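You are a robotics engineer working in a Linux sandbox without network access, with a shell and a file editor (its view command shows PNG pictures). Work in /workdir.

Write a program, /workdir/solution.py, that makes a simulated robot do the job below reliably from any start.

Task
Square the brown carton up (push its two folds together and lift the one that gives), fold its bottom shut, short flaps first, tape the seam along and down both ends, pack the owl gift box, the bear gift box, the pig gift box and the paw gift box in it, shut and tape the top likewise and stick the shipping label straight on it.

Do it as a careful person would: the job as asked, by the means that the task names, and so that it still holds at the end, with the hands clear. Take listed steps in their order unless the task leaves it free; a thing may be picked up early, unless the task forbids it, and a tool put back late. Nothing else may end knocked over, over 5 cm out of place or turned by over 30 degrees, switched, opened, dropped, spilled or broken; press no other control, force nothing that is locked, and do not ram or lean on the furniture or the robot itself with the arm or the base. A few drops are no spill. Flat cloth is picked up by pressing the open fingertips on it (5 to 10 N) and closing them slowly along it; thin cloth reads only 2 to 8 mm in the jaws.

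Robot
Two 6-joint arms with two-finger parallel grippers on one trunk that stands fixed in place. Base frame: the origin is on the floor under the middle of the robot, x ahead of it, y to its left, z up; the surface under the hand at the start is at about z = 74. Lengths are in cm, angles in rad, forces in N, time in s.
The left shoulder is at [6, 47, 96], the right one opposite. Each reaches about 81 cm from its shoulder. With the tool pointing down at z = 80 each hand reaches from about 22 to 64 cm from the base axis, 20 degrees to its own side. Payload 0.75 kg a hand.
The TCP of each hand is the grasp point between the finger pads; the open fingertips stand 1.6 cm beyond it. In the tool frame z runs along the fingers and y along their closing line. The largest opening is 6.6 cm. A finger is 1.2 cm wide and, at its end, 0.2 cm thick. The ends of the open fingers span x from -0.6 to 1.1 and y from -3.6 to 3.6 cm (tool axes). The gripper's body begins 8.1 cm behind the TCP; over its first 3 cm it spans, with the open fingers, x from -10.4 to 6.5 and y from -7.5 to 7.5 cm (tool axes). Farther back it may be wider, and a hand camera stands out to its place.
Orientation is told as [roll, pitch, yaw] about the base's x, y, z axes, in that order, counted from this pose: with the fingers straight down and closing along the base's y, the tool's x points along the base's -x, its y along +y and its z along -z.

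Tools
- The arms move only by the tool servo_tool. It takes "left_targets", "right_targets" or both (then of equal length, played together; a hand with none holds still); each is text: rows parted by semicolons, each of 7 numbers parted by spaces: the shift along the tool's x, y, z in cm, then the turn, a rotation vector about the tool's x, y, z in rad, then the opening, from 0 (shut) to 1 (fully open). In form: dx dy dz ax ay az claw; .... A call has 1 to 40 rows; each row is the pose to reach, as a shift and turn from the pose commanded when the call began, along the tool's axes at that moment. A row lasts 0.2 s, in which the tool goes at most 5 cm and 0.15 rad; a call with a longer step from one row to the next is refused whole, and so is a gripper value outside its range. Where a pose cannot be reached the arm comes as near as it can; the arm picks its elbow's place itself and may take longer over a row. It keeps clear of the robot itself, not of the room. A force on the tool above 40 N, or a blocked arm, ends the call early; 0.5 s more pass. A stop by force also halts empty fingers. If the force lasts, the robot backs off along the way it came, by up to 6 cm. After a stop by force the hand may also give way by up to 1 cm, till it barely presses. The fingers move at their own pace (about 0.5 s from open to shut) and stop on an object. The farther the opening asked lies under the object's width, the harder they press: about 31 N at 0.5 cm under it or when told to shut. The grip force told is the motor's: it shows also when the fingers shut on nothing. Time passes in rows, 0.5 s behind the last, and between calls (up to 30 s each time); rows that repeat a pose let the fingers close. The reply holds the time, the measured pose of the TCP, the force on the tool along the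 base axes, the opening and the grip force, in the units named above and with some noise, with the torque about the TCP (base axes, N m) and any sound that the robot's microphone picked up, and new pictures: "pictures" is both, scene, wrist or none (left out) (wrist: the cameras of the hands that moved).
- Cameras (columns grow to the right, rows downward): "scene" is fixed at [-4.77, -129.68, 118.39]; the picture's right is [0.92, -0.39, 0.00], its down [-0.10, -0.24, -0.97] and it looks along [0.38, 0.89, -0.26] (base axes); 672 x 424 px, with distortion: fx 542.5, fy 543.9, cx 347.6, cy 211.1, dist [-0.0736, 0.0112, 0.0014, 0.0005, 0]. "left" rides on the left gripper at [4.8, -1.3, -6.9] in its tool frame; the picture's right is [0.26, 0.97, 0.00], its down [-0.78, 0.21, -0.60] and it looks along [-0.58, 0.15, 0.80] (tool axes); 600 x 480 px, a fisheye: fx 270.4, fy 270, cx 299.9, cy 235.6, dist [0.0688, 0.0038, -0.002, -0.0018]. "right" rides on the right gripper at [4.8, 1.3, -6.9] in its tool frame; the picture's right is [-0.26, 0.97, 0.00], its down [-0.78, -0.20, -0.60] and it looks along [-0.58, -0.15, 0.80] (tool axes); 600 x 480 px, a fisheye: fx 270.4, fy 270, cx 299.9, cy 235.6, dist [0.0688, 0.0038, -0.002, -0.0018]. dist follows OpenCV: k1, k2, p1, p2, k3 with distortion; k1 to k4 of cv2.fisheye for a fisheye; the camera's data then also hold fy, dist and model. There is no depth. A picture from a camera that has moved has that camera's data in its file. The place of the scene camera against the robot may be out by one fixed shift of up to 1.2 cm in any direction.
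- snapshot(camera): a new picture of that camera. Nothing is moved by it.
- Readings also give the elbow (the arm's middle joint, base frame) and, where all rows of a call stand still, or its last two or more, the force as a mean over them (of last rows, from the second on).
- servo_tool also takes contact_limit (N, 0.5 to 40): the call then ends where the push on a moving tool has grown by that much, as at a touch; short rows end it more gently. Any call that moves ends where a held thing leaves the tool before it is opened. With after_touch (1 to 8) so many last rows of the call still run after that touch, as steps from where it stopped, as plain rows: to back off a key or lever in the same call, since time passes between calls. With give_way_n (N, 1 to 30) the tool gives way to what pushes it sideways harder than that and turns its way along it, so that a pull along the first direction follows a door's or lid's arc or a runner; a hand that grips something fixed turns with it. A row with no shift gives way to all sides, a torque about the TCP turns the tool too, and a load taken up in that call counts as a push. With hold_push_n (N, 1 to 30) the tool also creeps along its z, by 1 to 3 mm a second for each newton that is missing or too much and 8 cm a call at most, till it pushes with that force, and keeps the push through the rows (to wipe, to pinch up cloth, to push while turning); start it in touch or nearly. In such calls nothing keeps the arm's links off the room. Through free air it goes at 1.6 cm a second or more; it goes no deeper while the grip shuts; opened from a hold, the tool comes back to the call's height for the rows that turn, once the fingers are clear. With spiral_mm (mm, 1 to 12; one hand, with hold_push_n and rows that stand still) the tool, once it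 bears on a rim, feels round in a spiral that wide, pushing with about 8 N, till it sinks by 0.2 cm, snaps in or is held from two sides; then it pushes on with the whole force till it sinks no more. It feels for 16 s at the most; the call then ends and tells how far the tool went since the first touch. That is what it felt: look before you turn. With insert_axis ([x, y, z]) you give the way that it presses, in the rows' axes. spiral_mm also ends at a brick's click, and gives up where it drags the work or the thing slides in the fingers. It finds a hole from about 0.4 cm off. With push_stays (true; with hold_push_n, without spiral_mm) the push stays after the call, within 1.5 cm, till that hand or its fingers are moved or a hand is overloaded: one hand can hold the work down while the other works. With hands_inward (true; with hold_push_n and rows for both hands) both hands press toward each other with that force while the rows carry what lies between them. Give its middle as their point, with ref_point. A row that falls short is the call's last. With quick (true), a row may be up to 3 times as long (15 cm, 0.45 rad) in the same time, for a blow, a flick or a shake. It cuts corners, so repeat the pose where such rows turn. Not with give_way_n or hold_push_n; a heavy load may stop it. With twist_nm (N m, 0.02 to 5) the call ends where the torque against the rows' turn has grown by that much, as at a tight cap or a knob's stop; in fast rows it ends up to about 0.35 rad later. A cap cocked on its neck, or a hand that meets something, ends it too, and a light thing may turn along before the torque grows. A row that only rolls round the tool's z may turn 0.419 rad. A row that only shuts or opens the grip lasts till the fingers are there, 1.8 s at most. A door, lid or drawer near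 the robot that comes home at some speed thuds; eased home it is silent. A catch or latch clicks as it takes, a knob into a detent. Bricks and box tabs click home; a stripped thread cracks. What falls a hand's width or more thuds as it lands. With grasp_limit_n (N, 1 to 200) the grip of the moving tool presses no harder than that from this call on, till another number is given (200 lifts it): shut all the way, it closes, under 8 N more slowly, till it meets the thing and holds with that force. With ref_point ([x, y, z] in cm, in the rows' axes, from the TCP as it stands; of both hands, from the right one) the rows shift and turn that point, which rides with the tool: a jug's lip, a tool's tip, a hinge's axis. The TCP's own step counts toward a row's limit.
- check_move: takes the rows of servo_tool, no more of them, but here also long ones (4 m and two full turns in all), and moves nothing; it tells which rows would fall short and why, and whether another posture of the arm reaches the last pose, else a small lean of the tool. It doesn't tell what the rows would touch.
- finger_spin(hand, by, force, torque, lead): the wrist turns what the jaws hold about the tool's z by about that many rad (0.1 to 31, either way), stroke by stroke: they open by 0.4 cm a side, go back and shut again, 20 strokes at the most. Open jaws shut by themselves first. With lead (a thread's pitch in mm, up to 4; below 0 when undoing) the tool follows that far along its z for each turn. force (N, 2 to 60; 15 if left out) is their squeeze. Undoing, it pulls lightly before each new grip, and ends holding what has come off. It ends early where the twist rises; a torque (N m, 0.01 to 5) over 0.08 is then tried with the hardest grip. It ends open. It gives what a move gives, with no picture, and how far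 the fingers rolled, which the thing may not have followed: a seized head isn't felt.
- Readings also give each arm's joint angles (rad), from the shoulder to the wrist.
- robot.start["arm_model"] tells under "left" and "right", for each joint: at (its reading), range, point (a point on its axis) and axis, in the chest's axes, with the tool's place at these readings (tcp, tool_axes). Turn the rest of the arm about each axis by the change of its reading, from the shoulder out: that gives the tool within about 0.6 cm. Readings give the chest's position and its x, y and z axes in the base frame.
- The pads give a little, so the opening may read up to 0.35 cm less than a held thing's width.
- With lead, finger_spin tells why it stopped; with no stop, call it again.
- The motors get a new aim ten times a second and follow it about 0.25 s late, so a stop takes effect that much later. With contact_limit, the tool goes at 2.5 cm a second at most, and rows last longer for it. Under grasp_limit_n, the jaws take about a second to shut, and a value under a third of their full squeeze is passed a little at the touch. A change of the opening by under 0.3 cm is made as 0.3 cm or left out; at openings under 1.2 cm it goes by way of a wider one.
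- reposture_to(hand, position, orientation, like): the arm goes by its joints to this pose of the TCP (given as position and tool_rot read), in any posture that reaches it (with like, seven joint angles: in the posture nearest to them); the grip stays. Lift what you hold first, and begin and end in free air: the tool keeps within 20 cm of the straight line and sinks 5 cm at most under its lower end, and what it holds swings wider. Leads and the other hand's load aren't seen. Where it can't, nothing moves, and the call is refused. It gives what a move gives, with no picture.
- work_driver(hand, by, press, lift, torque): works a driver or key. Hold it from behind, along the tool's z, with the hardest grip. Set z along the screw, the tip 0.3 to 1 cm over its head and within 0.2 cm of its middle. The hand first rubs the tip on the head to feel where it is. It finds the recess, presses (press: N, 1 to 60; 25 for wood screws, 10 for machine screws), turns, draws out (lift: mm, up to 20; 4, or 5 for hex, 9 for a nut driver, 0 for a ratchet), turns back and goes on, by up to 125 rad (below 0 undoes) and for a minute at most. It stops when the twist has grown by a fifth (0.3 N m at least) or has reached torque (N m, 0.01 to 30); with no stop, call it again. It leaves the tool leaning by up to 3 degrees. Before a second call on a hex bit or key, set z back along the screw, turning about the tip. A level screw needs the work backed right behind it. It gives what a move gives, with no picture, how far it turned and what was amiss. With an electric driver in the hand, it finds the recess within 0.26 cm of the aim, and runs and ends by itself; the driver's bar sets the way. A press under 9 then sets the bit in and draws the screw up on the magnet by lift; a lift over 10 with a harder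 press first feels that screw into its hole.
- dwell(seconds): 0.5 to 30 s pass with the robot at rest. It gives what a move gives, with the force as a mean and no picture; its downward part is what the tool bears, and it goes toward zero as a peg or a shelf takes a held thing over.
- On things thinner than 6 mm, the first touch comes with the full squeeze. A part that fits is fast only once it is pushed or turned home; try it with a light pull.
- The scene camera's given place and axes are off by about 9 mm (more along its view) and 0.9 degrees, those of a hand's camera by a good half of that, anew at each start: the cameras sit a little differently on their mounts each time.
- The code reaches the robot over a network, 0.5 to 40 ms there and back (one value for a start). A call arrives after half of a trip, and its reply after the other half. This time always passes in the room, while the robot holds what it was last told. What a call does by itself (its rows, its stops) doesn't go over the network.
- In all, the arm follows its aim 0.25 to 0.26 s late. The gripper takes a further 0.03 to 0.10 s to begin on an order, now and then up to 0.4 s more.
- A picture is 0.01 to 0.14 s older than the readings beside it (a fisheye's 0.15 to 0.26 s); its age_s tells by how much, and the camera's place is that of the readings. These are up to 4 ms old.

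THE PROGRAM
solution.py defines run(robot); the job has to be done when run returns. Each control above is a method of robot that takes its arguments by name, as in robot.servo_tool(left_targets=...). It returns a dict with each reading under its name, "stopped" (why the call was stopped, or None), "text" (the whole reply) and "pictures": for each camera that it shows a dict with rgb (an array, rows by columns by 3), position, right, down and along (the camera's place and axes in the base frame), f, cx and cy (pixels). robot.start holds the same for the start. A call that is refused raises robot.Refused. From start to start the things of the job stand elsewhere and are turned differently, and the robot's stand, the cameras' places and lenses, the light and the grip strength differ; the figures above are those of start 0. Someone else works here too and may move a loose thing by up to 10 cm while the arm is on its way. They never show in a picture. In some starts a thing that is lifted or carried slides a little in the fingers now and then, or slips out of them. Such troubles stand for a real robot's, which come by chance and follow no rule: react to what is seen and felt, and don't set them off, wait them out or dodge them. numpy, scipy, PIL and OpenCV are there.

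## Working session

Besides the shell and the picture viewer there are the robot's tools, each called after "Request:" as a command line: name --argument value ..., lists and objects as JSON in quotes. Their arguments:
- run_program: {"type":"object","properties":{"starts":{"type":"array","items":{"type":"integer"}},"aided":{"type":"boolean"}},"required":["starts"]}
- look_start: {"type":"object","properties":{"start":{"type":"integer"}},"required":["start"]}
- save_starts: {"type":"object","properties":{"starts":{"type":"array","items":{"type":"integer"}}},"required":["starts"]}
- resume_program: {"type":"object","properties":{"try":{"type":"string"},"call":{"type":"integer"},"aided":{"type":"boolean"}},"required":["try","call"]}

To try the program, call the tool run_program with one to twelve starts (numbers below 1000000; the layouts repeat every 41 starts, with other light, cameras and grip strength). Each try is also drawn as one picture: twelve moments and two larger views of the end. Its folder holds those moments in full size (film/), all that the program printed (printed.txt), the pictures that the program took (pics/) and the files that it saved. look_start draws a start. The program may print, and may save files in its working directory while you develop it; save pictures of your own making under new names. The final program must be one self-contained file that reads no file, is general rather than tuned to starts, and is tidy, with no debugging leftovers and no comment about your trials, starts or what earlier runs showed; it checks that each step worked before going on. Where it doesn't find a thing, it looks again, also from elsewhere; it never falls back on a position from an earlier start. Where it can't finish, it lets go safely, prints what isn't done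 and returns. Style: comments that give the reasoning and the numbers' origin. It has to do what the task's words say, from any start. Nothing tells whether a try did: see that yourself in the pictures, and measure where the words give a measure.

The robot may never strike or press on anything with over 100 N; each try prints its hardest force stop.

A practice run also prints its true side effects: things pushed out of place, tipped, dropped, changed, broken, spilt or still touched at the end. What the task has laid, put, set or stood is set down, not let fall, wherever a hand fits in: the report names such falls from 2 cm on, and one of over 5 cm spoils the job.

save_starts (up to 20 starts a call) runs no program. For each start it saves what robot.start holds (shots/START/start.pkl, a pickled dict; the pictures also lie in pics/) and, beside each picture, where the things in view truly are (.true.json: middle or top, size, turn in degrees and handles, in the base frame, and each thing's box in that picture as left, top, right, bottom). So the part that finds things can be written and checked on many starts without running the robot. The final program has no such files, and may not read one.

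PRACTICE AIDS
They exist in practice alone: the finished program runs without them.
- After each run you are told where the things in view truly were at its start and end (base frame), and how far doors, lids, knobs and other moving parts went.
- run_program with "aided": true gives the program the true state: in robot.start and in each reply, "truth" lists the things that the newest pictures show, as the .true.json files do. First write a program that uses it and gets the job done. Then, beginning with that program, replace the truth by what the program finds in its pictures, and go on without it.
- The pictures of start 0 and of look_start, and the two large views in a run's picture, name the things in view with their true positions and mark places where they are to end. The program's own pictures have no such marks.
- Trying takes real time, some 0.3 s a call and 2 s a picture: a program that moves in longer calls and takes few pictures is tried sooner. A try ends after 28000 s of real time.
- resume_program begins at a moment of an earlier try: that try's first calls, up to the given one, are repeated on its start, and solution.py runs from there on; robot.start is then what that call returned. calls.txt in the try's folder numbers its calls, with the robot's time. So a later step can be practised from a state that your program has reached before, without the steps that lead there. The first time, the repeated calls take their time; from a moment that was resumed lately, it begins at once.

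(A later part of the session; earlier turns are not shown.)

```bash
cd /workdir; sed -n 330,610p p/80_job.py
```

```text
            self.bend(SHORT, 90, 5, 58)
        self.splay(LONG, EASED)
        for more in (0, 6, 12):
            if self.bend(SHORT, SHORT_FOLD + more, 25, 90) > 85:
                return
        raise Trouble('the short flaps spring open')

    def fold_long(self):
        self.lead_to(self.taping)
        expect(self.bend(LONG, LONG_FOLD, 20, 53) > 42, 'the long flaps spring open')

    # ---- Taping

    def right_gun(self):
        """A gun that has slipped out may lie anyhow."""
        rig = self.rig
        for _ in range(6):
            gun = self.eyes.find('gun', RIGHT, 32, 70, self.things['gun'].fallen())
            if gun.upright and plan_take_gun(self.scene, gun).room > 0:
                return
            plan, = self.approach('gun', lambda gun: plan_right_gun(self.scene, gun, self.gun_home), 0.9)
            rig.move({RIGHT: plan.path[1:2]}, 6)
            if rig.grip(RIGHT, 0) > 1.4:
                rig.move({RIGHT: plan.path[2:-1]}, 6)
            rig.grip(RIGHT, 1.0)
            self.things['gun'] = Gun(rig.right.now @ inv(plan.path[1]) @ self.things['gun'].pose).fallen()[0]
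            rig.glide({RIGHT: [rig.right.aim @ inv(plan.path[-2]) @ plan.path[-1]]})

    def take_gun(self):
        rig = self.rig
        if self.gun_home:
            self.right_gun()
        expect(self.eyes.find('gun', RIGHT, 24, 80).upright, 'the gun does not lie on its proper side')
        plan, = self.approach('gun', partial(plan_take_gun, self.scene), 0.8)
        rig.move({RIGHT: plan.path[1:]}, 6)
        expect(1.4 < rig.grip(RIGHT, 0) < 2.6, 'the handle is not in the fingers')
        self.gun_home = self.gun_home or self.things['gun']
        self.carry(RIGHT, 'gun', partial(self.put_gun_back, inv(self.things['gun'].pose) @ rig.right.now))
        rig.move({RIGHT: [at(z=8) @ rig.right.aim]})

    def put_gun_back(self, first_grip, side):
        rig, hand = self.rig, self.rig.hands[side]
        rig.travel(side, plan_put_gun(self.gun_home, first_grip, hand.load.grip)[1][0])
        spot, path = plan_put_gun(self.gun_home, first_grip, self.see_load(side, 'scene'))
        rig.travel(side, path[0])
        rig.move({side: path[1:]}, 6)
        self.release(side, 0.8, Gun(spot))
        self.gun_home = None
        rig.glide({side: [at(z=13) @ hand.aim]})

    def return_gun(self):
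        if self.gun_home and RIGHT not in self.held:
            self.take_gun()
        if self.gun_home:
            self.held[RIGHT].put_down()

    def taping_spot(self, within=2.0):
        """Where the carton stands, if the gun still gets round it there."""
        spot = self.carton.put_at(self.taping)
        close = near(self.carton.pose, spot.pose, within, 3.3 * within)
        return self.carton if close or least_room(taping_plans(self.scene, self.carton)) > 0 else spot

    def tape(self):
        rig = self.rig
        if self.carton.flaps[list(LONG)].min() < 30:
            self.fold_long()
        self.drag(self.taping_spot, HOLD_DOWN)
        self.take_gun()
        holds = plan_hold(self.scene, self.carton)
        rig.travel(LEFT, holds[0].path[0], 1.0)
        expect(self.eyes.glance('carton', LEFT, 'scene'), 'the carton is not seen')
        expect(self.taping_spot(3) is self.carton, 'the carton has been moved')
        holds = plan_hold(self.scene, self.carton)
        rig.move({LEFT: holds[0].path[:1]})
        rig.press(LEFT, holds[0].path[1], HOLD_DOWN, 1.2)
        self.carton, self.unsure = self.carton.with_flaps(range(4), 90), LONG
        self.eyes.glance('carton', LEFT, 'scene')
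        frame = self.carton.pose @ at(0, (0, 0.6, -0.6)[self.complaints.count('not stuck') % 3])

        def way(keys):
            return within_reach(frame @ gun_at(*keys.T[:3]), rig.right.load.grip)

        def roll(keys, speed=3):
            """The left hand pushes back, so that the carton doesn't slide."""
            along = np.outer(keys[:, 3], frame[:3, 0])
            rig.move({LEFT: [Push(rig.left.aim, HOLD_DOWN - 0.6 * force) for force in along],
                      RIGHT: list(map(Push, way(keys), along + keys[:, 4:] * Z))}, speed)

        self.see_load(RIGHT, 'scene')
        rig.travel(RIGHT, way(TAPE_START)[0])
        grip = self.see_load(RIGHT, 'scene')
        roll(TAPE_START, 4)
        roll(TAPE_UP[:2], 1)  # slowly, until the tape has taken hold
        roll(TAPE_UP[2:-1])
        expect(rig.right.miss[2] > -1.3, 'the roller has not got onto the top')
        # The gun has swivelled under the push, and tape sticks only within 1.5 cm of the seam.
        frame = frame @ at(0, -np.clip(self.eyes.roller_aside(Gun(rig.right.now @ inv(grip))), -1, 1))
        roll(TAPE_UP[-1:])
        rig.move({LEFT: [rig.left.aim, at(z=5) @ rig.left.aim]})
        rig.left.claw = 0
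        rig.move({LEFT: holds[1].path[:1]})
        rig.press(LEFT, holds[1].path[1], HOLD_DOWN)
        roll(TAPE_ON)
        rig.heard = ''
        for key in TAPE_CUT:
            if 'snap' not in rig.heard:
                roll(key[None], 4)
        roll(TAPE_OFF, 8)
        rig.glide({LEFT: [rig.left.aim, holds[1].path[0]]})
        rig.rest(LEFT)
        self.unsure = ()
        self.attempt('put the gun back', self.return_gun)
        stuck = (self.eyes.sees_tape(RIGHT, -1) + self.eyes.sees_tape(LEFT, 1)) / 2
        self.unsure = () if stuck > 0.6 else LONG
        expect(stuck == 1, 'the tape has not stuck all along')

    # ---- Turning over and packing

    def turn_over(self):
        """A long flap that the carton stands on locks the short ones if it leans in by only 2
        degrees. So the left hand sways the carton on them while the right finger creeps in."""
        def plans(carton):
            return plan_steady(self.scene, carton), plan_turn_over(self.scene, carton, self.packing)

        rig = self.rig
        if self.carton.floored:  # it slipped out on the way
            return self.stand_up()
        if least_room(plans(self.carton)) < -1:
            self.drag(self.taping_spot)
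        left, right = self.approach('carton', plans, 0, 0.45)
        along, across = self.carton.pose[:3, :2].T
        pinned = rig.press(LEFT, left.path[1], -12 * Z)
        rig.glide({RIGHT: right.path[1:2]})
        rig.move({LEFT: [Push(at(*y * across) @ pinned, -12 * Z) for y in (0, *(-0.6, 0.6) * 6, 0)],
                  RIGHT: [*blend(*right.path[1:3], np.linspace(0.15, 0.7, 13)), Push(right.path[2], 5 * along)]}, 1.3)
        self.pinch(RIGHT)
        rig.move({RIGHT: right.path[2:3], LEFT: [pinned, left.path[0]]})
        rig.rest(LEFT)
        rig.move({RIGHT: right.path[3:-2]})
        self.release(RIGHT, 0.45, self.packing.with_flaps(SHORT + LONG, 0))
        # The inner finger is wedged between two flaps by now, and would take the carton along.
        self.slide(LEFT, self.packing, leaving={RIGHT: right.path[-2:]})

    def open_top(self):
        self.lead_to(self.packing)
        for pair in (LONG, SHORT):
            self.splay(pair, SPLAYED[pair[0]])

    def pack(self, name):
        rig, side, hand = self.rig, self.packer, self.rig.hands[self.packer]
        self.lead_to(self.packing, 3)
        self.take_gift(name, side, self.carton)
        for _ in range(2):
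            rig.travel(side, plan_pack(self.scene, self.carton, name, side, hand.load.grip).path[0])
            self.see_load(side)
            # The box hides much of the carton, so this look only tells whether that was moved.
            before = self.carton
            if self.eyes.glance('carton', side, 'scene') and near(before.pose, self.carton.pose, 1.2, 5):
                self.carton = before
        plan = plan_pack(self.scene, self.carton, name, side, hand.load.grip)
        expect(plan.room > -0.5, f'the hand does not get into the carton with the {name} box')
        rig.move({side: [*plan.path[:-1], at(z=-0.2) @ plan.path[-1]]}, 5)
        goal = self.carton.pose @ at(*slot(name)) @ rz(plan.choice.turn)
        self.release(side, min((hand.width + 1) / JAW, 1), self.held[side].thing.but(pose=goal))
        rig.glide({side: plan.path[-2::-1]}, 6)
        if not self.eyes.glance(name, side):
            self.eyes.find(name, side, 24, 85)
        expect(apart(self.things[name].pose, goal)[0] < 1.5, f'the {name} box is not in its place')
        del self.things[name]

    # ---- The label

    def take_label(self):
        """It is too thin to be felt in the fingers, so a look at the feeder has to tell."""
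        rig = self.rig
        self.eyes.find('feeder', LEFT, 20)
        self.drag(lambda: choose_labelling_spot(self.scene, self.carton)[0])
        plan, = self.approach('feeder', partial(plan_take_label, self.scene), 0.5)
        rig.glide({LEFT: plan.path[1:2]}, 6)
        rig.move({LEFT: plan.path[2:3]}, 3)
        rig.grip(LEFT, 0)
        rig.move({LEFT: plan.path[3:]}, 4)
        expect(not self.eyes.sees_paint('feeder', LEFT), 'the label has stayed on the feeder')
        rig.left.hold(Label, label_grip(plan.choice))

    def lay_label(self):
        """The right fingertips pin the label down, since its glue clings to the left ones."""
        rig, eyes = self.rig, self.eyes
        plan = plan_lay_label(self.scene, self.carton, rig.left.load.grip)
        rig.travel(LEFT, plan.path[0])
        eyes.aim(RIGHT, Label(rig.left.now @ inv(rig.left.load.grip)).middle, 24, 70)
        grip = eyes.grip_on(LEFT, 'label', Label(None), RIGHT)
        eyes.glance('carton', RIGHT, 'scene')
        plan = plan_lay_label(self.scene, self.carton, grip)
        label = Label(label_spot(self.carton, plan.choice))
        rig.travel(LEFT, plan.path[0])
        rig.move({LEFT: plan.path[1:2]}, 3)
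        pin = plan_pat(self.scene, label, [(0, 0)], plan.swept[1])
        rig.travel(RIGHT, pin.path[0], 0)
        rig.press(RIGHT, pin.path[1], PAT)
        self.things['label'], rig.left.load = label, Load()
        rig.grip(LEFT, 0.2)
        rig.glide({LEFT: plan.path[2:]}, 4)
        rig.glide({RIGHT: [rig.right.aim, pin.path[0]]})

    def pat_label(self):
        rig, spots = self.rig, lattice((-4.2, 0, 4.2), (-2.4, 2.4))
        plan, = self.approach('label', lambda label: plan_pat(self.scene, label, spots), 0)
        sunk = rig.press(RIGHT, plan.path[1], PAT) @ inv(plan.path[1])
        pats = [key for spot in sunk @ plan.path[1:]
                for key in (at(z=1.5) @ spot, spot, Push(spot, PAT), spot, at(z=1.5) @ spot)]
        rig.glide({RIGHT: [*pats[3:], at(z=6) @ pats[-1]]}, 5)
        self.eyes.find('label', RIGHT, 24, 80)
        self.eyes.glance('carton', RIGHT, 'scene')
        lies = inv(self.carton.pose) @ self.things['label'].pose
        corners = np.abs(apply(lies, Label.outline[:, 0]))[:, :2]
        expect(abs(wrap(yaw(lies), 180)) < 8 and (corners < (LENGTH + BOARD, WIDTH + BOARD)).all(),
               'the label does not lie straight on the top')

    # ---- All of it

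    def steps(self):
        def closing(end):
            return [(f'fold the short {end} flaps', self.fold_short),
                    (f'fold the long {end} flaps', self.fold_long), (f'tape the {end}', self.tape)]

        return [('find the things and lay the work out', self.lay_out),
                ('make room', self.make_room), ('square the carton up', self.square_up),
                ('stand it up', self.stand_up), *closing('bottom'), ('turn it over', self.turn_over),
                ('open its top', self.open_top),
                *((f'pack the {name} gift box', partial(self.pack, name)) for name in SLOTS),
                *closing('top'), ('take the label', self.take_label),
                ('lay the label on', self.lay_label), ('press the label down', self.pat_label),
                ('put the gun back', self.return_gun)]

    def let_go(self):
        """Takes the hands out of a step that went wrong, puts down what they hold, and looks at
        what the step may have left in disorder."""
        rig, fallen = self.rig, {}
        rig.wait(1.5)
        for side in (RIGHT, LEFT):
            held, hand = self.held.get(side), rig.hands[side]
            if held and hand.width < held.width / 2:
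                shapes = held.thing.but(pose=hand.now @ inv(hand.load.grip)).fallen()
                fallen[held.name] = side, 34, 75, shapes[1:]
                self.release(side, 1.0, shapes[0])
            if side not in self.held or held.name != 'carton':
                with suppress(*self.troubles):
                    rig.back_off(side)
        for held in list(self.held.values()):
            held.put_down()
        for name, search in fallen.items():
            self.eyes.find(name, *search)
        if self.unsure:
            self.eyes.find('carton', *FLAP_LOOK, [self.carton.with_flaps(self.unsure, angles)
                                                  for angles in lattice(*[(-20, 20, 55)] * 2)])
        self.unsure = ()

    def attempt(self, title, step):
        for _ in range(8):
            try:
                step()
                return True
            except self.troubles as trouble:
                print(f'Could not {title}: {trouble}')
                self.complaints += str(trouble)
            with suppress(*self.troubles):
                self.let_go()
            if self.held:
                break
        return False


def run(robot):
    job = Job(robot)
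    steps = job.steps()
    while steps and job.attempt(*steps[0]):
        del steps[0]
    if not job.held:
        job.attempt('take the hands away', partial(job.rig.rest, *SIDES))
    print('Not done: ' + '; '.join(title for title, _ in steps) if steps else 'Done.')
```

```bash
cd /workdir; sed -n 1,400p p/70_plans.py
```

```text
# ==== Planning the steps ==========================================================================
# Each planner lists the ways in which a step could be done and returns the one with most room.

PAD = at(z=0.5)  # the pads bear 0.5 cm behind the fingertips; a held thing swivels about that point
ALL_ROUND = range(-180, 180, 45)


def plan_look(scene, hand, beside, target, distance, slope, azimuth=None):
    """A pose from which the hand's camera looks down on a point at about this slope. The point is
    put some 20 degrees from the fingers' line, where the open fingers hide nothing."""
    o = options(azimuth=range(-180, 180, 20), slope=slope - vec(0, 10, 20, 30, -10),
                roll=range(-180, 180, 30), off=(8, 20, 32), far=(1, 0.85, 1.2))
    paths = (at(*target) @ rz(o.azimuth) @ ry(o.slope) @ rx(o.roll) @ at(-distance * o.far)
             @ ry(o.off - 90) @ DOWN @ at(*-CAMERA[hand.side]))
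    cost = ((o.slope - slope) / 15) ** 2 + ((o.off - 20) / 20) ** 2 + (4 * (o.far - 1)) ** 2
    cost += norm(posture(hand.side, paths)[0] - posture(hand.side, hand.aim)[0]) / 300
    if azimuth is not None:
        cost += (wrap(o.azimuth - azimuth) / 25) ** 2
    return scene.best(hand.side, paths, 1, scene.blocks(), o, cost, hand.load.bulk, beside, 3.5)


def plan_tour(scene, side, beside, random):
    """Nine poses that look at the things, in postures as unlike each other as can be."""
    marks = np.array([place(block.pose) for block in scene.blocks()])
    o = options(draw=range(1500))
    targets = 0.7 * random.choice(marks, o.draw.shape) + 0.3 * marks.mean(0)
    azimuth, slope, roll, far = random.uniform((-180, 30, -70, 20), (180, 90, 70, 34), o.draw.T.shape + (4,)).T
    paths = (at(*np.moveaxis(targets, -1, 0)) @ rz(azimuth) @ ry(slope) @ rx(roll) @ at(-far) @ ry(-70)
             @ DOWN @ at(*-CAMERA[side]))
    plans = scene.ranked(side, paths, 1, scene.blocks(), o, beside=beside, enough=5, count=90)
    poses = np.array([plan.path[0] for plan in plans if plan.room > 4])
    expect(len(poses) >= 9, f'the {side} hand has no room to look round')
    joints, chosen = posture(side, poses)[0] / (20, 15, 25, 25, 18, 80), [0]
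    while len(chosen) < 9:
        chosen.append(norm(joints[:, None] - joints[chosen]).min(1).argmax())
    return poses[sorted(chosen, key=lambda k: -joints[k, 5])]


# ---- Gift boxes

def plan_take_gift(scene, name, side, carton=None):
    """Across a side that fits the jaws, at the box's middle, so that it hangs in balance; and, if
    it is to go into a carton, with a grip that gets it there."""
    gift = scene.things[name]
    fits = [a for a, half in ((0, gift.half[1]), (90, gift.half[0])) if 2 * half < JAW - 1]
    o = options(azimuth=[a + turn for a in fits for turn in (0, 180)],
                lean=(-25, -12, 0, 10, 20, 28, 36, 45), tilt=(0, -12, 12),
                along=vec(0, -0.25, 0.25, -0.5, 0.5) * gift.half[0])
    grips = rz(o.azimuth) @ at(o.along) @ pointing(0, o.lean, 0, o.tilt) @ PAD
    cost = ((o.lean - PACKING_LEAN) / 15) ** 2 + (o.tilt / 8) ** 2 + o.along ** 2
    plans = scene.ranked(side, gift.pose @ grips @ at(z=vec(-13, -6, 0)), 1, scene.blocks(name), o, cost,
                         enough=1.2, count=12 if carton else 1)
    if carton:
        plans = [tightened(plan, plan_pack(scene, carton, name, side, inv(gift.pose) @ plan.path[-1]).room)
                 for plan in plans]
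    return min(plans, key=lambda plan: plan.cost)


def plan_lift(scene, hand):
    """Straight up, or first aside if the box lies under the label or a flap."""
    o = options(aside=(0, 2, 4), azimuth=ALL_ROUND)
    aside = o.aside * vec(0.5, 1, 1, 1, 1)
    paths = at(aside * cos(o.azimuth), aside * sin(o.azimuth), vec(0.8, 1.2, 3, 5, 8)) @ hand.aim
    return scene.best(hand.side, paths, hand.width / JAW, scene.blocks(), o, o.aside / 10, hand.load.bulk, enough=1)


def plan_park_gift(scene, gift, side, grip, needed, packer):
    """To a free place that the other steps don't need, within easy reach of the hand that packs.
    The other hand may also choose a needed place, from which the box is then moved on."""
    radius = norm(gift.half[:2])
    spots = lattice(range(22, 64, 2), range(-50, 44, 2), [TABLE + gift.half[2]])
    there = balls(spots[:, None], radius)
    free = np.array([scene.gaps(there, scene.blocks()).min(1), scene.inside_edge(spots) - radius + 1,
                     gap_between(there, needed)])
    crowded, outside, in_the_way = np.maximum(5 - free, 0) ** 2 / 2 + 99 * (free < 1)
    reach = norm(spots[:, None, :2] - [SHOULDER[side][:2], SHOULDER[packer][:2]])
    costs = (crowded + outside + np.minimum(in_the_way, 999 if side == packer else 4)
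             + (np.maximum(np.abs(reach - 46).max(1) - 8, 0) / 3) ** 2 + norm(spots - place(gift.pose)) / 30)
    o = options(spot=np.argsort(costs)[:300], turn=range(0, 360, 20))
    k = o.spot.astype(int)
    paths = at(spots[k, 0], spots[k, 1], spots[k, 2] + vec(7, 0)) @ rz(o.turn) @ grip
    plans = scene.ranked(side, paths, 1, scene.blocks(), o,
                         costs[k] + np.abs(wrap(o.turn - yaw(gift.pose))) / 200, enough=3, count=400)

    def later(plan):
        taking = plan_take_gift(scene.without(gift=gift.but(pose=plan.path[-1] @ inv(grip))), 'gift', packer)
        yield tightened(taking, 6 * taking.room, 3)

    return cheapest([(plan.cost, plan) for plan in plans], later)[0]


# The order of packing, and for each box how far from the seam it goes and on top of which. The
# short flaps have to swing far into the carton to stay shut, so the boxes go in two stacks across
# its middle, where those flaps leave 6 cm free. The two lower ones go first, since the hand's camera
# would not pass a finished stack.
SLOTS = {'owl': (-3.2, None), 'pig': (5.0, None), 'paw': (4.8, 'pig'), 'bear': (-3.2, 'owl')}
PACKING_LEAN = 28  # lifts the hand's bracket over the rim, and still keeps its camera off the boxes


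def slot(name):
    """The box's middle in the carton's frame."""
    y, below = SLOTS[name]
    return vec(0, y, BOARD - WALL + GIFT_SIZES[name][2] / 2 + (GIFT_SIZES[below][2] if below else 0))


def plan_pack(scene, carton, name, side, grip):
    """Down near the middle, out to the slot below the rim but above the other boxes, and down.

    The box may come down a little tilted; it then stands on an edge and settles when let go.
    """
    half, (_, y, z) = vec(*GIFT_SIZES[name]) / 2, slot(name)
    o = options(turn=range(-90, 181, 90 if half[0] == half[1] else 180),
                pitch=(0, -6, 6, -14, 14), tilt=(0, -8, 8))
    attitude = rz(o.turn) @ rx(o.tilt) @ ry(o.pitch)
    heights = z - half[2] + np.abs(attitude[..., 2, :3]) @ half + vec(19, 9, 5.5, 0)
    paths = carton.pose @ at(0, y * vec(0.3, 0.5, 1, 1), heights) @ attitude @ grip
    packed = [Block(carton.pose @ at(*slot(other)) @ rz(90), vec(*GIFT_SIZES[other]) / 2, 1)
              for other in itertools.takewhile(name.__ne__, SLOTS)]
    blocks = scene.blocks('carton', *SLOTS) + worked_on(carton.blocks(), 0.1) + packed
    return scene.best(side, paths, 0.92, blocks, o, (o.pitch / 10) ** 2 + (o.tilt / 10) ** 2, enough=1.5)


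# ---- Squaring up

def plan_stroke(scene, carton, goal, handles, rise, claw=0):
    """Fingertips that are pressed on the carton at these handles slide it over the table. Open
    ones stand astride the seam. Unpressed, the handles stand off by `rise`."""
    o = options(azimuth=(0, -45, -90), lean=(0, 15, 30, 42), roll=ALL_ROUND)
    track, blocks = blend(carton.pose, goal, vec(0, 0, 0.33, 0.67, 1, 1)), scene.blocks('carton')
    hands = at(*np.outer(rise + 5 * Z, (1, 0, 0, 0, 0, 1))) @ pointing(o.azimuth, o.lean, o.roll)
    cost = (o.lean / 40) ** 2 + np.abs(o.roll) / 400 + 30 * claw * (1 - np.abs(hands[:, :1, 1, 1]))
    plans = [scene.ranked(side, track @ at(*handle) @ hands, claw, blocks, o, cost, count=20)
             for side, handle in handles.items()]
    *left, right = best_pair(*plans) if LEFT in handles else plans[0][:1]
    sweep = moved(track, carton.bulk)
    gaps = scene.gaps(sweep, blocks)[:, len(FIXED) + 2:]
    spare = (gaps - np.minimum(gaps[0], 1.5)).min(initial=0)
    return [*left, tightened(right, 2 + 2 * spare)._replace(swept=np.concatenate([right.swept, sweep], 1))]


def plan_drag(scene, carton, goal):
    """The strokes that get it there. The flat carton turns as it likes under one hand, so two press
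    on the ends of the wall that it lies on. The right one may first have to fetch it nearer.
    Walls that have half risen are pressed flat again."""
    if goal is carton:
        return []
    if isinstance(goal, Carton):
        return [plan_stroke(scene, carton, goal.pose, {RIGHT: (0, 0, 0.3)}, FLAP * cos(carton.flaps.min()) * Z, 1)]
    flat, risen = flattened(carton)
    both, rise = {LEFT: (0, 9, 0.7), RIGHT: (0, -10, 1.1)}, place(on_arc(risen) - on_arc(Flat.ANGLE))
    ways = [[plan_stroke(scene, flat, goal.pose, both, rise)]]
    for share in (0.6, 1) * bool(least_room(ways[0][0]) < 1):
        nearer = Flat(at(*share * (goal.middle - flat.middle)) @ flat.pose)
        ways.append([plan_stroke(scene, flat, nearer.pose, {RIGHT: (0, -WIDTH, 1.2)}, rise),
                     plan_stroke(scene, nearer, goal.pose, both, rise)])
    return min(ways, key=lambda way: sum(plan.cost + 1 for plan in itertools.chain(*way)))


def on_arc(angle):
    """Where the right fold is, in the flat carton's frame, when the short walls have risen so."""
    return at(0, -LENGTH - 2 * WIDTH * cos(angle), BOARD / 2 + 2 * WIDTH * sin(angle))


OVERBEND = 133  # creases spring back by some 45 degrees, and the walls' go no further than 135


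def hardest_squeeze(flat):
    """The right arm stops as blocked once a push bends its first joint by about 7 degrees."""
    lever = abs(apply(inv(flat.pose), [SHOULDER[RIGHT]])[0, 0])
    return min(625 / lever, 15)


def plan_square(scene, flat, risen=Flat.ANGLE):
    """The ends of shut fingers against the two folds, leaning so that nothing else touches them.
    A flat pad would bear on both layers and hold them shut."""
    o = options(x=(0, -2.5, 2.5), lean=(35, 40, 46), swing=(0, -20, 20, -40, 40), roll=(90, -90))
    cost = (o.x / 3) ** 2 + (o.swing / 30) ** 2
    blocks = scene.blocks('carton')
    wall = Block(flat.pose @ at(0, LENGTH) @ rx(5) @ at(z=WIDTH), vec(DEPTH, 0.2, WIDTH), 5)
    paths = (flat.pose @ at(o.x, LENGTH + vec(2.2, 2.2, 0.3, 3, 5, 12), vec(8, 0, 0, 0.1, 6, 17))
             @ pointing(o.swing - 90, o.lean, o.roll))
    left = scene.best(LEFT, paths, 0, blocks + [wall], o, cost + ((o.lean - 42) / 15) ** 2)
    way = np.concatenate([at(0, -LENGTH - 2 * WIDTH - 2.2, vec(8, 0)), at(0, -2.2) @ on_arc(vec(risen)),
                          on_arc(np.linspace(risen, OVERBEND, 6))])
    paths = flat.pose @ at(o.x) @ way @ pointing(o.swing + 90, o.lean, o.roll)
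    cost += ((o.lean - 35) / 15) ** 2 + ((o.x - left.choice.x) / 3) ** 2 + max(14 - hardest_squeeze(flat), 0) ** 2
    right = scene.best(RIGHT, paths, 0, blocks, o, cost)
    # Overbent, the left wall leans far out, and the carton may have slid 2 cm that way.
    leaning = flat.pose @ at(0, LENGTH + 2) @ rx(90 - OVERBEND) @ at(z=WIDTH)
    sweep = moved(leaning, filling((DEPTH, 0.2, WIDTH), 0.8))
    return tightened(left, scene.gaps(sweep, blocks).min()), right


def plan_stand(scene, tube, goal):
    """The upper bottom flap is pinched close to its crease, where it hardly bends. The carton is
    tipped onto its top flaps and turned, just clear of the table."""
    o = options(roll=(0, 180), lean=(0, -10, 10, -20, 20), short=(0.8, 2.2), turn=(0, 180), lift=(3, 9))
    grip = at(0, WIDTH + BOARD / 2, o.short) @ pointing(0, o.lean, o.roll)
    slanted = at(0, WIDTH + BOARD / 2, o.short) @ pointing(0, o.lean, o.roll, -10)  # clears the bench
    middle = tube.pose @ at(z=-WALL / 2)
    share, tipped = vec(0, 0.05, 0.15, 0.4, 0.7, 1, 1), vec(90, 60, 30, 0, 0, 0, 0)
    x, y, _ = (place(middle) + np.outer(share, place(goal.pose) - place(middle))).T
    z = (TABLE + (WIDTH + BOARD) * sin(tipped) + (goal.height - WALL / 2) * cos(tipped)
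         + o.lift * vec(1, 1, 1, 1, 1, 1, 0))
    track = (at(x, y, z) @ rz(yaw(middle) + share * wrap(yaw(goal.pose) + o.turn - yaw(middle)))
             @ rx(tipped) @ at(z=WALL / 2))
    paths = chain(tube.pose @ at(0, vec(0.5, 0), vec(11, 0)) @ slanted, track @ grip, at(z=9.5) @ track[:, -1:] @ grip)
    cost = (o.lean / 15) ** 2 + o.short / 2 + o.lift / 20
    blocks = scene.blocks('carton')
    frames = chain(np.tile(tube.pose, (1, 2, 1, 1)), track, track[:, -1:])
    sweeps = moved(track, tube.bulk)
    cost = cost[:, 0] + np.maximum(2 - scene.gaps(sweeps, blocks).min((1, 2)), 0) ** 2
    flap = Block(frames @ tube.parts[3].pose @ at(z=-1.5), tube.parts[3].half, 9)
    return scene.best(RIGHT, paths, 0.9, blocks + [flap], o, cost)


# ---- Flaps

def flap_way(flap, other, angle):
    """A fingertip's way from above and beside a flap round its crease, in the crease's frame. It
    goes nearer to the crease as the flap turns in, not to run off it.

    If the two flaps stand unlike, pushing both would shove the carton aside. Then the one that is
    further in goes first, and pins the carton down for the other."""
    if angle < 0:
        stages = np.linspace(max(flap, other), angle, 4)
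    elif min(flap, other) > 45 or abs(flap - other) < 15:
        stages = np.linspace(min(flap, other, 50), angle, 4)
    else:
        stages = (min(flap, 50), 90, 90, angle) if flap > other else (flap, flap, 90, angle)
    angles = np.interp(np.linspace(0, 3, 10), range(4), stages)
    radii = np.interp(angles * np.sign(angle), (-45, 0, 45, 90, 130), (7, 6.3, 6.3, 5.3, 4.8))
    ends = vec(FLAP, radii[0]) * sin(angles[0])
    beside = ends.min() - 2.7 if angle > 0 else ends.max() + 2.9
    above = max(FLAP * cos(flap) + 3, FLAP * cos(other) + 3, 7)
    return at(np.r_[beside, beside, radii * sin(angles)], 0,
              np.r_[above, radii[0] * cos(angles[0]), radii * cos(angles)])


def plan_bend(scene, carton, pair, angle):
    """The hands push opposite flaps along one line, so that the light carton stays where it is.
    Pushes that are 2 cm out of line are enough to shear it flat."""
    # Past 90 degrees a finger that leans more would bear on the rim.
    lean = 10 if angle < 0 else 42 if angle <= 90 else 0
    o = options(lean=lean + vec(0, -12, 8), tilt=(0, -15, 15, -28, 28, -40, 40), roll=ALL_ROUND)
    cost = ((o.lean - lean) / 15) ** 2 + (o.tilt / 35) ** 2 + (o.roll % 90) / 200
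    # A flap that is bent outward bears with its edge on the finger, 1.7 cm behind the tip.
    hands = at(0, 1.7 * sin(o.tilt) * (angle < 0)) @ pointing(0, o.lean, o.roll, o.tilt)
    panels = [block for i, block in enumerate(carton.blocks()) if i not in pair]
    blocks = scene.blocks('carton') + worked_on(panels, 3)
    creases = carton.pose @ carton.but(skew=0).creases  # a flap that is led askew may catch on the rim
    leftness = norm(place(creases) - SHOULDER[RIGHT]) - norm(place(creases) - SHOULDER[LEFT])
    pair = sorted(pair, key=lambda flap: -leftness[flap])

    def plans(aside):
        return best_pair(*(
            scene.ranked(side, creases[flaps[0]] @ at(0, aside * MIRROR[side]) @ flap_way(*carton.flaps[flaps], angle)
                         @ hands, 0, blocks, o, cost + aside ** 2 / 6, enough=1.5, count=30)
            for side, flaps in zip(SIDES, (pair, pair[::-1]))))

    best = plans(0)
    for aside in (2, -2):
        if total_cost(best) > aside ** 2 / 3 + 0.5:
            best = min(best, plans(aside), key=total_cost)
    return best


def plan_slide(scene, carton, goal, side=RIGHT, beside=NOTHING):
    """One flap is pinched down to its crease, and the carton is led over the table by it."""
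    standing = [i for i in range(4) if abs(carton.flaps[i]) < 55]
    expect(standing, 'no flap stands up to lead the carton by')
    o = options(flap=standing, roll=(90, -90), tilt=(0, -15, 15), short=(0.8, 2.5))
    flap = o.flap.astype(int)
    share = vec(0, 0, 0.25, 0.5, 0.75, 1, 1)
    track = (at(*np.outer(place(goal.pose) - place(carton.pose), share)) @ carton.pose
             @ rz(share * wrap(yaw(goal.pose) - yaw(carton.pose), 180)))
    creases = track @ carton.creases[flap] @ ry(carton.flaps[flap])
    paths = creases @ at(z=o.short + vec(10, 0, 0, 0, 0, 0, 10)) @ pointing(0, 0, o.roll, o.tilt)
    cost = (o.tilt / 20) ** 2 + o.short / 2 + (carton.flaps[flap] / 40) ** 2
    edge = Block(creases @ at(z=FLAP / 2 - 1.5), vec(0.2, WIDTH, FLAP / 2), 9)
    return scene.best(side, paths, 0.6, scene.blocks('carton') + [edge], o, cost, beside=beside)


# ---- Taping

# The nose-heavy gun may swivel in the fingers until its handle rests against the palm. So the
# hand takes it leaning most of that way, and the carton is taped where both leans are in reach.
GUN_HANG, GUN_STOP = 43, 60


def gun_grip(hang):
    """The hand in the gun's frame: at the front of the handle, which is nearest to its balance,
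    and with the camera toward the nose, so that the handle has room to swivel up."""
    return at(4.85) @ pointing(0, hang, 180) @ PAD


def gun_at(x, z, tilt):
    """The gun in the carton's frame, with its roller at x and z and its handle `tilt` ahead. It is
    aimed beside the seam by what the arm gives sideways under the push."""
    return at(x, -0.3, z) @ ry(90 + tilt) @ rx(-90) @ at(*-Gun.ROLLER)


def within_reach(guns, grip):
    """The hand's poses for these of the gun. Where the arm would be up to 5 cm too short, the gun
    is leaned about its roller toward the shoulder."""
    rollers, wrists = place(guns @ at(*Gun.ROLLER)), place(guns @ grip @ inv(WRIST_TO_TIP))
    axes, span = np.cross(wrists - rollers, SHOULDER[RIGHT] - rollers), norm(wrists - SHOULDER[RIGHT])
    leans = axes * np.degrees(np.clip(span + 0.5 - REACH, 0, 5) * span / norm(axes) ** 2)[:, None]
    return from_steps(np.c_[rollers, leans]) @ at(*-rollers.T) @ guns @ grip


def plan_take_gun(scene, gun):
    """The wrist's end stop may be in the way; a grip a little askew just turns the gun."""
    o = options(askew=(0, -4, 4, -8, 8, -12, 12), hang=GUN_HANG - vec(0, 7, 14))
    paths = gun.pose @ at(4.85, 0, vec(13, 5, 0)) @ rz(o.askew) @ at(-4.85) @ gun_grip(o.hang)
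    scene = scene.without('gun')
    scene.bare = np.maximum(scene.bare, 3)  # there is no other grip, whatever lies near
    return scene.best(RIGHT, paths, 0.8, scene.blocks(), o,
                      (o.askew / 10) ** 2 + ((o.hang - GUN_HANG) / 12) ** 2, enough=1)


def plan_put_gun(home, first_grip, grip):
    """Nose first; then the handle is lowered, and swivels back in the fingers. The gun is turned a
    little if the wrist would come too near straight on that way. Returns its pose and the hand's."""
    turns, share, nose = np.arange(-12, 13, 2), np.linspace(1, 0, 7), at(24.3, 0, -Gun.HEIGHT)
    swivel = max(to_steps(first_grip @ inv(grip))[4], 0)
    spots = home.pose @ at(4.85) @ rz(turns) @ at(-4.85)
    paths = spots[:, None] @ nose @ ry(share * swivel) @ inv(nose) @ blend(first_grip, grip, share)
    paths = chain(at(z=5) @ paths[:, :1], paths)
    best = np.argmin(shortfall(joint_room(*posture(RIGHT, paths)).min(1), 1.5) + (turns / 12) ** 2)
    return spots[best], paths[best]


def plan_right_gun(scene, gun, home):
    """A fallen gun is led over the table by its handle, as far toward its place as the arm can.
    One that stands is rolled until it tips onto its proper side; one on the wrong side, until it
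    stands. Where there is no room to roll it, it is only fetched."""
    rolled = 90 * round(atan2(gun.pose[2, 1], gun.pose[2, 2]) / 90)
    wanted = {0: 0, 90: -48, -90: 48}.get(rolled, 82)
    share, hub = np.linspace(0, 1, 6), place(gun.pose @ at(*Gun.HUB))
    way, turn = place(home.pose @ at(*Gun.HUB)) - hub, wrap(yaw(home.pose) - yaw(gun.pose))
    o = options(shift=(1, 0.5, 0), out=(0, 8), turn=(turn, turn / 2, 0, -35, 35), rolling=list({0, wanted}),
                x=(2.5, -2.5), lean=vec(0, -20, 20, -40, 40) - 30 * gun.pose[2, 0],
                tilt=(0, -15, 15, -30, 30), roll=(0, 180))
    level = at(*hub) @ rz(yaw(gun.pose))
    track = (at((way[0] * o.shift + o.out) * share, way[1] * o.shift * share) @ level
             @ rz(o.turn * share) @ rx(o.rolling * share) @ inv(level) @ gun.pose)
    rims = np.vstack([Gun.rims[:, 0], Gun.plate[:, 0], Gun.ROLLER + lattice([0], [-1.25], (-2.4, 2.4))])
    lowest = apply(track, rims)[..., 2].min(-1)
    track = at(z=lowest[:, :1] - lowest) @ track
    paths = track @ at(o.x) @ rx(o.tilt * (1 - share) - rolled) @ pointing(0, o.lean, o.roll) @ PAD
    paths = chain(paths[:, :1] @ at(z=-9), paths, at(z=1.5) @ paths[:, -1:] @ at(z=-7))
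    scene = scene.without('gun')
    scene.bare = np.maximum(scene.bare, 1.5 + scene.bare / 5)  # it has to be fetched, whatever lies near
    gaps = np.delete(scene.gaps(moved(track, Gun.bulk), scene.blocks()), 1, -1)
    cost = ((norm(way) * (1 - o.shift) + o.out) / 5 + (wrap(turn - o.turn) / 35) ** 2
            + 20 * (o.rolling != wanted) + np.abs(o.lean) / 30 + (o.tilt / 12) ** 2 - o.x / 5)
    cost = cost[:, 0] + 10 * np.maximum(np.minimum(gaps[:, :1], 0) - gaps, 0).max((1, 2))
    frames = chain(track[:, :1], track, track[:, -1:])
    head = [part._replace(pose=frames @ part.pose) for part in Gun.parts[1:]]
    return scene.best(RIGHT, paths, 0.9, scene.blocks() + head, o, cost, enough=1.5)


# The roller's way: x, z, the gun's tilt, and the push along x and z. The roller's radius is 1.25,
# and the gun gives by 0.5 in the fingers. Tape sticks under about 4 N and takes as much to unwind.
# The roller goes wide of both corners, because it would catch in the step between the flaps and
# the wall; the tape is drawn taut over them. It comes down 2.5 cm inside the edge, not to be
# pressed off it, and stops short of the middle of the walls, where the other seam's tape ends.
# On the far wall the gun gives more, which takes 2 N off the push.
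ON_WALL, ON_TOP, TAPE_DOWN = LENGTH + BOARD + 0.75, BOARD / 2 + 0.75, -3.9
TAPE_START = vec((-15, -1, -30, 0, 0), (-ON_WALL - 2, TAPE_DOWN, -40, 0, 0),
                 (-ON_WALL - 0.5, TAPE_DOWN, -40, 1, 0), (-ON_WALL, TAPE_DOWN, -40, 5.5, 0))
TAPE_UP = vec((-ON_WALL, -2.8, -38, 5.5, 4), (-ON_WALL, 0.2, -33, 5.5, 5), (-12.3, 1.5, -29, 3, 5),
              (-11.3, 2.2, -24, 2, 3), (-9.4, 1.6, -15, 2, -1), (-8.8, ON_TOP, -8, 2, -12),
              (-3, ON_TOP, 0, 2, -13))
TAPE_ON = vec((5, ON_TOP, 15, 2, -13), (10, ON_TOP, 35, 2, -12), (12, ON_TOP, 40, 1, -9),
              (13, 1.4, 43, 0, -4), (14.3, 0.9, 47, 0, 0), (14.3, -1.7, 52, 0, 0),
              (ON_WALL, -1.7, 57, -7.5, 0), (ON_WALL, TAPE_DOWN, 62, -7.5, -1))
TAPE_CUT = vec(*[(ON_WALL, TAPE_DOWN, tilt, -4, 0) for tilt in (48, 40, 32, 24)])
TAPE_OFF = vec((17, TAPE_DOWN, 35, 0, 0), (16, 5, 10, 0, 0))


def plan_hold(scene, carton):
    """The left hand's two holds: open, with a finger on each long flap and its camera looking
    along the seam; and, once the tape holds the flaps, shut and beside the gun's way."""
    shut = carton.with_flaps(range(4), 90)
    blocks = scene.blocks('carton', 'gun') + worked_on(shut.blocks(), 5)
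    o = options(azimuth=(150, 160, 170, 180), lean=(28, 35, 42, 48))
    paths = carton.pose @ at(6, 0, vec(10, 0.3)) @ pointing(o.azimuth, o.lean)
    both = scene.best(LEFT, paths, 1, blocks, o, ((o.azimuth - 170) / 25) ** 2 + ((o.lean - 35) / 15) ** 2)
    o = options(azimuth=(95, 110, 125, 140), lean=(40, 47), x=(1, 3))
    paths = carton.pose @ at(o.x, -5.8, vec(5, 0.4)) @ pointing(o.azimuth, o.lean)
    return both, scene.best(LEFT, paths, 0, blocks, o, ((o.azimuth - 110) / 25) ** 2 + o.x / 5 - o.lean / 50 + 1)


def plan_tape(scene, carton, grip, holds):
    halves = np.vstack([TAPE_START, TAPE_UP]), np.vstack([TAPE_ON, TAPE_CUT, TAPE_OFF])
    path = carton.pose @ gun_at(*np.vstack(halves).T[:3]) @ grip
    beside = np.repeat([hold.swept[-1] for hold in holds], [len(half) for half in halves], 0)
    return scene.best(RIGHT, path[None], 0.3, scene.blocks('carton', 'gun'), options(only=[0]),
```

```bash
cd /workdir; sed -n 400,620p p/70_plans.py
```

```text
    return scene.best(RIGHT, path[None], 0.3, scene.blocks('carton', 'gun'), options(only=[0]),
                      load=moved(inv(grip), Gun.bulk), beside=beside, enough=1.5)


# ---- Turning over

def plan_steady(scene, carton):
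    """The left fingertips on the taped end, to pin the carton while the right ones push in."""
    o = options(azimuth=range(140, 260, 20), lean=(10, 20, 30, 40), x=(1, 3))
    paths = carton.pose @ at(o.x, 5.5, vec(8, 0.4)) @ pointing(o.azimuth, o.lean)
    return scene.best(LEFT, paths, 0, scene.blocks('carton'), o, (o.lean / 40) ** 2 + o.x / 5)


def plan_turn_over(scene, carton, goal):
    """A shut carton offers only one grip: the side edge of a long flap at its open end. One finger
    nudges the short flap in to get behind it. The carton is rolled over about the seam with that
    flap passing over the top. The hand then points upward, which the table doesn't allow, so the
    carton is set on its far edge and laid down while the flap swivels in the fingers."""
    o = options(pitch=(28, 34), level=(2, 8), high=(20, 23), late=(0, 1), flap=(1, -1))
    half = carton.height / 2
    start = carton.pose @ at(z=-half)

    def grip(pitch, out=0.0):
        return (at(1.8 - LENGTH - out, o.flap * (WIDTH + BOARD / 2), 3.7 - half)
                @ pointing(0, 90 - pitch) @ PAD)

    tilts = (o.pitch + o.level) * vec(1, 0.75, 0.5, 0.25, 0)
    landing = (goal.pose @ at(LENGTH + 0.2, 0, -goal.height) @ ry(tilts)
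               @ at(-LENGTH - 0.2, 0, half + BOARD / 2) @ rx(180))
    rolled = np.linspace(0, 1, 9)
    share = np.where(o.late, rolled ** 2, rolled)
    first, last = place(start) + 8 * Z, place(landing[:, :1]) + 4 * Z
    x, y, z = np.moveaxis(first + share[..., None] * (last - first), -1, 0)
    z = z + (TABLE + o.high - z) * sin(180 * rolled)
    track = (at(x, y, z) @ rz(yaw(start) + share * wrap(yaw(goal.pose) - yaw(start)))
             @ ry(tilts[:, :1] * np.maximum(2 * rolled - 1, 0)) @ rx(180 * o.flap * rolled))
    paths = chain(start @ at(z=vec(10, 0, 0)) @ grip(o.pitch, vec(5, 4, 0)), track @ grip(o.pitch),
                  landing @ grip(tilts - o.level),
                  at(z=vec(0, 10)) @ landing[:, -1:] @ grip(-o.level, 5))
    blocks = scene.blocks('carton')
    gaps = scene.gaps(moved(track, balls(carton.bulk[:, :3] + half * Z, 2.5)), blocks, bare=-1)
    cost = (o.pitch - 28) / 10 + (o.high - 20) / 20 + o.level / 20 + (o.flap < 0)
    cost = cost[:, 0] + np.maximum(2.5 - gaps.min((1, 2)), 0) ** 2
    return scene.best(RIGHT, paths, 0.5, blocks, o, cost)


# ---- The label

LABEL_BITE = 1.6  # of the 2.4 cm that overhang the feeder


def plan_take_label(scene, feeder):
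    """By the faces of its free end, with the hand as level as its bulk allows; then back and up."""
    o = options(roll=(90, -90), askew=(0, -10, 10, -20, 20, -30, 30), lean=(70, 62))
    paths = (feeder.pose @ at(LABEL_BITE) @ rz(o.askew)
             @ at(vec(-6, -3.5, 0, -2, -5, -6), 0, vec(5, -0.2, -0.2, 0.2, 2, 14))
             @ pointing(0, o.lean, o.roll))
    return scene.best(LEFT, paths, 0.5, scene.blocks('feeder'), o,
                      (o.askew / 15) ** 2 + (70 - o.lean) / 8)


def label_grip(taken):
    """The hand in the label's frame. The label takes the fingers' slope, and droops 13 degrees."""
    return at(LABEL_BITE) @ ry(-13) @ rz(taken.askew) @ pointing(0, 90, taken.roll)


def label_spot(carton, choice):
    """Along the seam on one half of the top, as the leaflet shows."""
    return carton.pose @ at(0, choice.half, BOARD / 2) @ rz(choice.turn) @ at(-Label.HALF[0])


def plan_lay_label(scene, carton, grip):
    """Straight down; the far end touches first, too lightly to stick, and slides into place."""
    o = options(half=(3.5, -3.5), turn=(0, 180), lean=(65, 58))
    (x, y, _), fingers = place(grip), grip[:3, 2]
    paths = (label_spot(carton, o) @ at(x, y) @ rz(atan2(fingers[1], fingers[0]))
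             @ at(vec(-0.5, 0, -3, -5, -8), 0, vec(10, 0.6, 0.6, 1.3, 7))
             @ pointing(0, o.lean, -90 * np.sign(grip[2, 1])))
    blocks = scene.blocks('carton') + worked_on(carton.blocks(), 9)
    return scene.best(LEFT, paths, 0.2, blocks, o, (65 - o.lean) / 10)


def plan_pat(scene, label, spots, beside=NOTHING):
    """The right fingertips come down on these spots of the label, counted from its middle."""
    o = options(azimuth=range(-90, 91, 30), lean=(10, 25), roll=(0, 180))
    points = apply(label.pose @ at(Label.HALF[0]), [(*spots[0], 9), *((*spot, 0.2) for spot in spots)])
    blocks = scene.blocks('carton', 'label') + worked_on(scene.things['carton'].blocks(), 9)
    return scene.best(RIGHT, at(*points.T) @ pointing(o.azimuth, o.lean, o.roll), 0, blocks, o, o.lean / 50,
                      beside=beside, enough=1.5)


# ---- Where each step is done

SHORT_FOLD, LONG_FOLD = 145, 90  # a crease that is held for 20 s keeps 0.6 of its bend
EASED, SPREAD = -20, -45  # flaps that stand so are out of a hand's way, or of a loaded one's
SPLAY, SPLAYED = {EASED: -35, SPREAD: -72}, (EASED, EASED, SPREAD, SPREAD)


def cheapest(candidates, planner):
    """Of (cost, value) pairs, the value for which the planner's plans add least, with these."""
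    lowest, choice = np.inf, None
    for cost, value in sorted(candidates, key=lambda candidate: candidate[0]):
        plans, more = [], iter(planner(value))
        while cost < lowest - 0.3:
            plan = next(more, None)
            if plan is None:
                lowest, choice = cost, (value, plans)
            else:
                plans.append(plan)
                cost += plan.cost
    expect(choice, 'there is no room for the carton on the table')
    return choice


def carton_spots(scene, carton, xs, ys, azimuths, inside):
    """Places where the carton stands clear, with its middle at least `inside` the table's edge."""
    for x, y, azimuth in lattice(xs, ys, azimuths):
        spot = carton.standing(x, y, azimuth)
        room = scene.gaps(moved(spot.pose, spot.bulk), scene.blocks('carton')).min()
        margin = scene.inside_edge(place(spot.pose)) - inside
        if room > 1 and margin > 0:
            yield max(4 - room, 0) ** 2 / 3 + max(4 - margin, 0) ** 2 / 8, spot


def spots_near(scene, carton, xs, ys, turns, bother):
    x, y, _ = place(carton.pose)
    for cost, spot in carton_spots(scene, carton, x + vec(*xs), y + vec(*ys), yaw(carton.pose) + vec(*turns), 7):
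        yield cost + bother + apart(spot.pose, carton.pose)[0] / 8, spot


def taping_plans(scene, carton):
    holds = plan_hold(scene, carton)
    yield from holds
    for hang in (GUN_HANG - 5, GUN_STOP):
        yield plan_tape(scene, carton, gun_grip(hang), holds)


def upright_at(carton, flaps):
    return Carton(None, flaps, floored=True).put_at(carton)


def choose_taping_spot(scene):
    """The gun gets round both ends only if the seam runs from the far right to the near left."""
    def plans(carton):
        yield from taping_plans(scene, upright_at(carton, SPLAYED))
        shut = carton.with_flaps(range(4), 90)
        x, y, _ = place(carton.pose)
        yield plan_turn_over(scene, shut, upright_at(carton, SPLAYED).standing(x, y + 6, 105))
        yield plan_steady(scene, shut)
        yield from taping_plans(scene, carton)
        for end in (carton.with_flaps(LONG, EASED), upright_at(carton, SPLAYED)):
            yield from plan_bend(scene, end.with_flaps(SHORT, 90), LONG, LONG_FOLD)

    spots = carton_spots(scene, Carton(None), range(32, 49, 2), range(-26, -3, 2), (127, 135, 143, 151), 7.5)
    return cheapest([(cost + (norm(place(spot.pose) - SHOULDER[RIGHT]) / 4 - 11.3) ** 2 / 4, spot)
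                     for cost, spot in spots], plans)


def choose_folding_spot(scene, taping):
    """For the short flaps the left hand points straight down, so the taping spot may be too far."""
    def plans(carton):
        for end in (carton.with_flaps(LONG, EASED), upright_at(carton, SPLAYED)):
            yield from plan_bend(scene, end, SHORT, SHORT_FOLD)
            if carton is not taping:
                yield plan_slide(scene, end.with_flaps(SHORT, 90), end.put_at(taping))
        yield from plan_bend(scene, carton, SHORT, 90)
        yield from plan_bend(scene, carton.with_flaps(SHORT, 58), LONG, SPLAY[EASED])

    nearby = spots_near(scene, taping, range(-8, 5, 2), range(0, 15, 2), (0, -15, -30), 3)
    return cheapest([(0, taping), *nearby], plans)


def packing_plans(scene, carton, side):
    for name in ('paw', 'pig', 'owl', 'bear'):
        yield plan_pack(scene, carton, name, side, pointing(0, PACKING_LEAN) @ PAD)


def choose_packing_spot(scene, taping, side=LEFT):
    """Near enough to the left arm, and where the right one can set the carton down and fetch it."""
    def plans(carton):
        yield from packing_plans(scene, carton, side)
        yield plan_turn_over(scene, taping.with_flaps(range(4), 90), carton)
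        yield plan_slide(scene, carton.with_flaps(range(4), 0), carton, LEFT)
        yield plan_slide(scene, carton, upright_at(taping, SPLAYED))
        for pair in (LONG, SHORT):
            yield from plan_bend(scene, carton.with_flaps(pair, 0), pair, SPLAY[SPLAYED[pair[0]]])

    return cheapest(carton_spots(scene, upright_at(taping, SPLAYED), range(28, 47, 2), range(-18, 13, 2),
                                 (85, 95, 105, 115, 125, 135), 5.5), plans)


def choose_squaring_spot(scene, carton, folding):
    """Where the carton lies, or else the nearest place with room for both hands at its folds. The
    further it has risen, the less readily it is moved."""
    def plans(spot):
        yield from plan_square(scene, *flattened(spot))
        yield plan_stand(scene, raised(Flat(flattened(spot)[0].pose @ at(0, 2)), 90), folding)
        yield from itertools.chain(*plan_drag(scene, carton, spot))

    spots, (flat, risen) = [(0, carton)], flattened(carton)
    for x, y, turn in lattice(range(-15, 10, 3), range(-12, 19, 3), range(-36, 37, 12)):
        pose = at(x, y) @ flat.pose @ Flat.MIDDLE @ rz(turn) @ inv(Flat.MIDDLE)
        ends = apply(pose @ Flat.MIDDLE, [(0, -LENGTH - WIDTH - 3, 0), (0, LENGTH + WIDTH + 3, 0)])
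        if scene.inside_edge(ends).min() > 7:
            spots.append((4 + risen + np.hypot(x, y) / 8 + abs(turn) / 12, Flat(pose)))
    return cheapest(spots, plans)


def choose_labelling_spot(scene, carton):
    """Where the carton stands, or else the nearest place that leaves the way to the feeder free."""
    def plans(spot):
        there = scene.without(carton=spot)
        yield (taken := plan_take_label(there, scene.things['feeder']))
        yield plan_lay_label(there, spot, label_grip(taken.choice))
        if spot is not carton:
            yield from itertools.chain(*plan_drag(scene, carton, spot))

    return cheapest([(0, carton), *spots_near(scene, carton, range(-8, 5, 2), range(-16, 9, 2), [0], 8)], plans)
```

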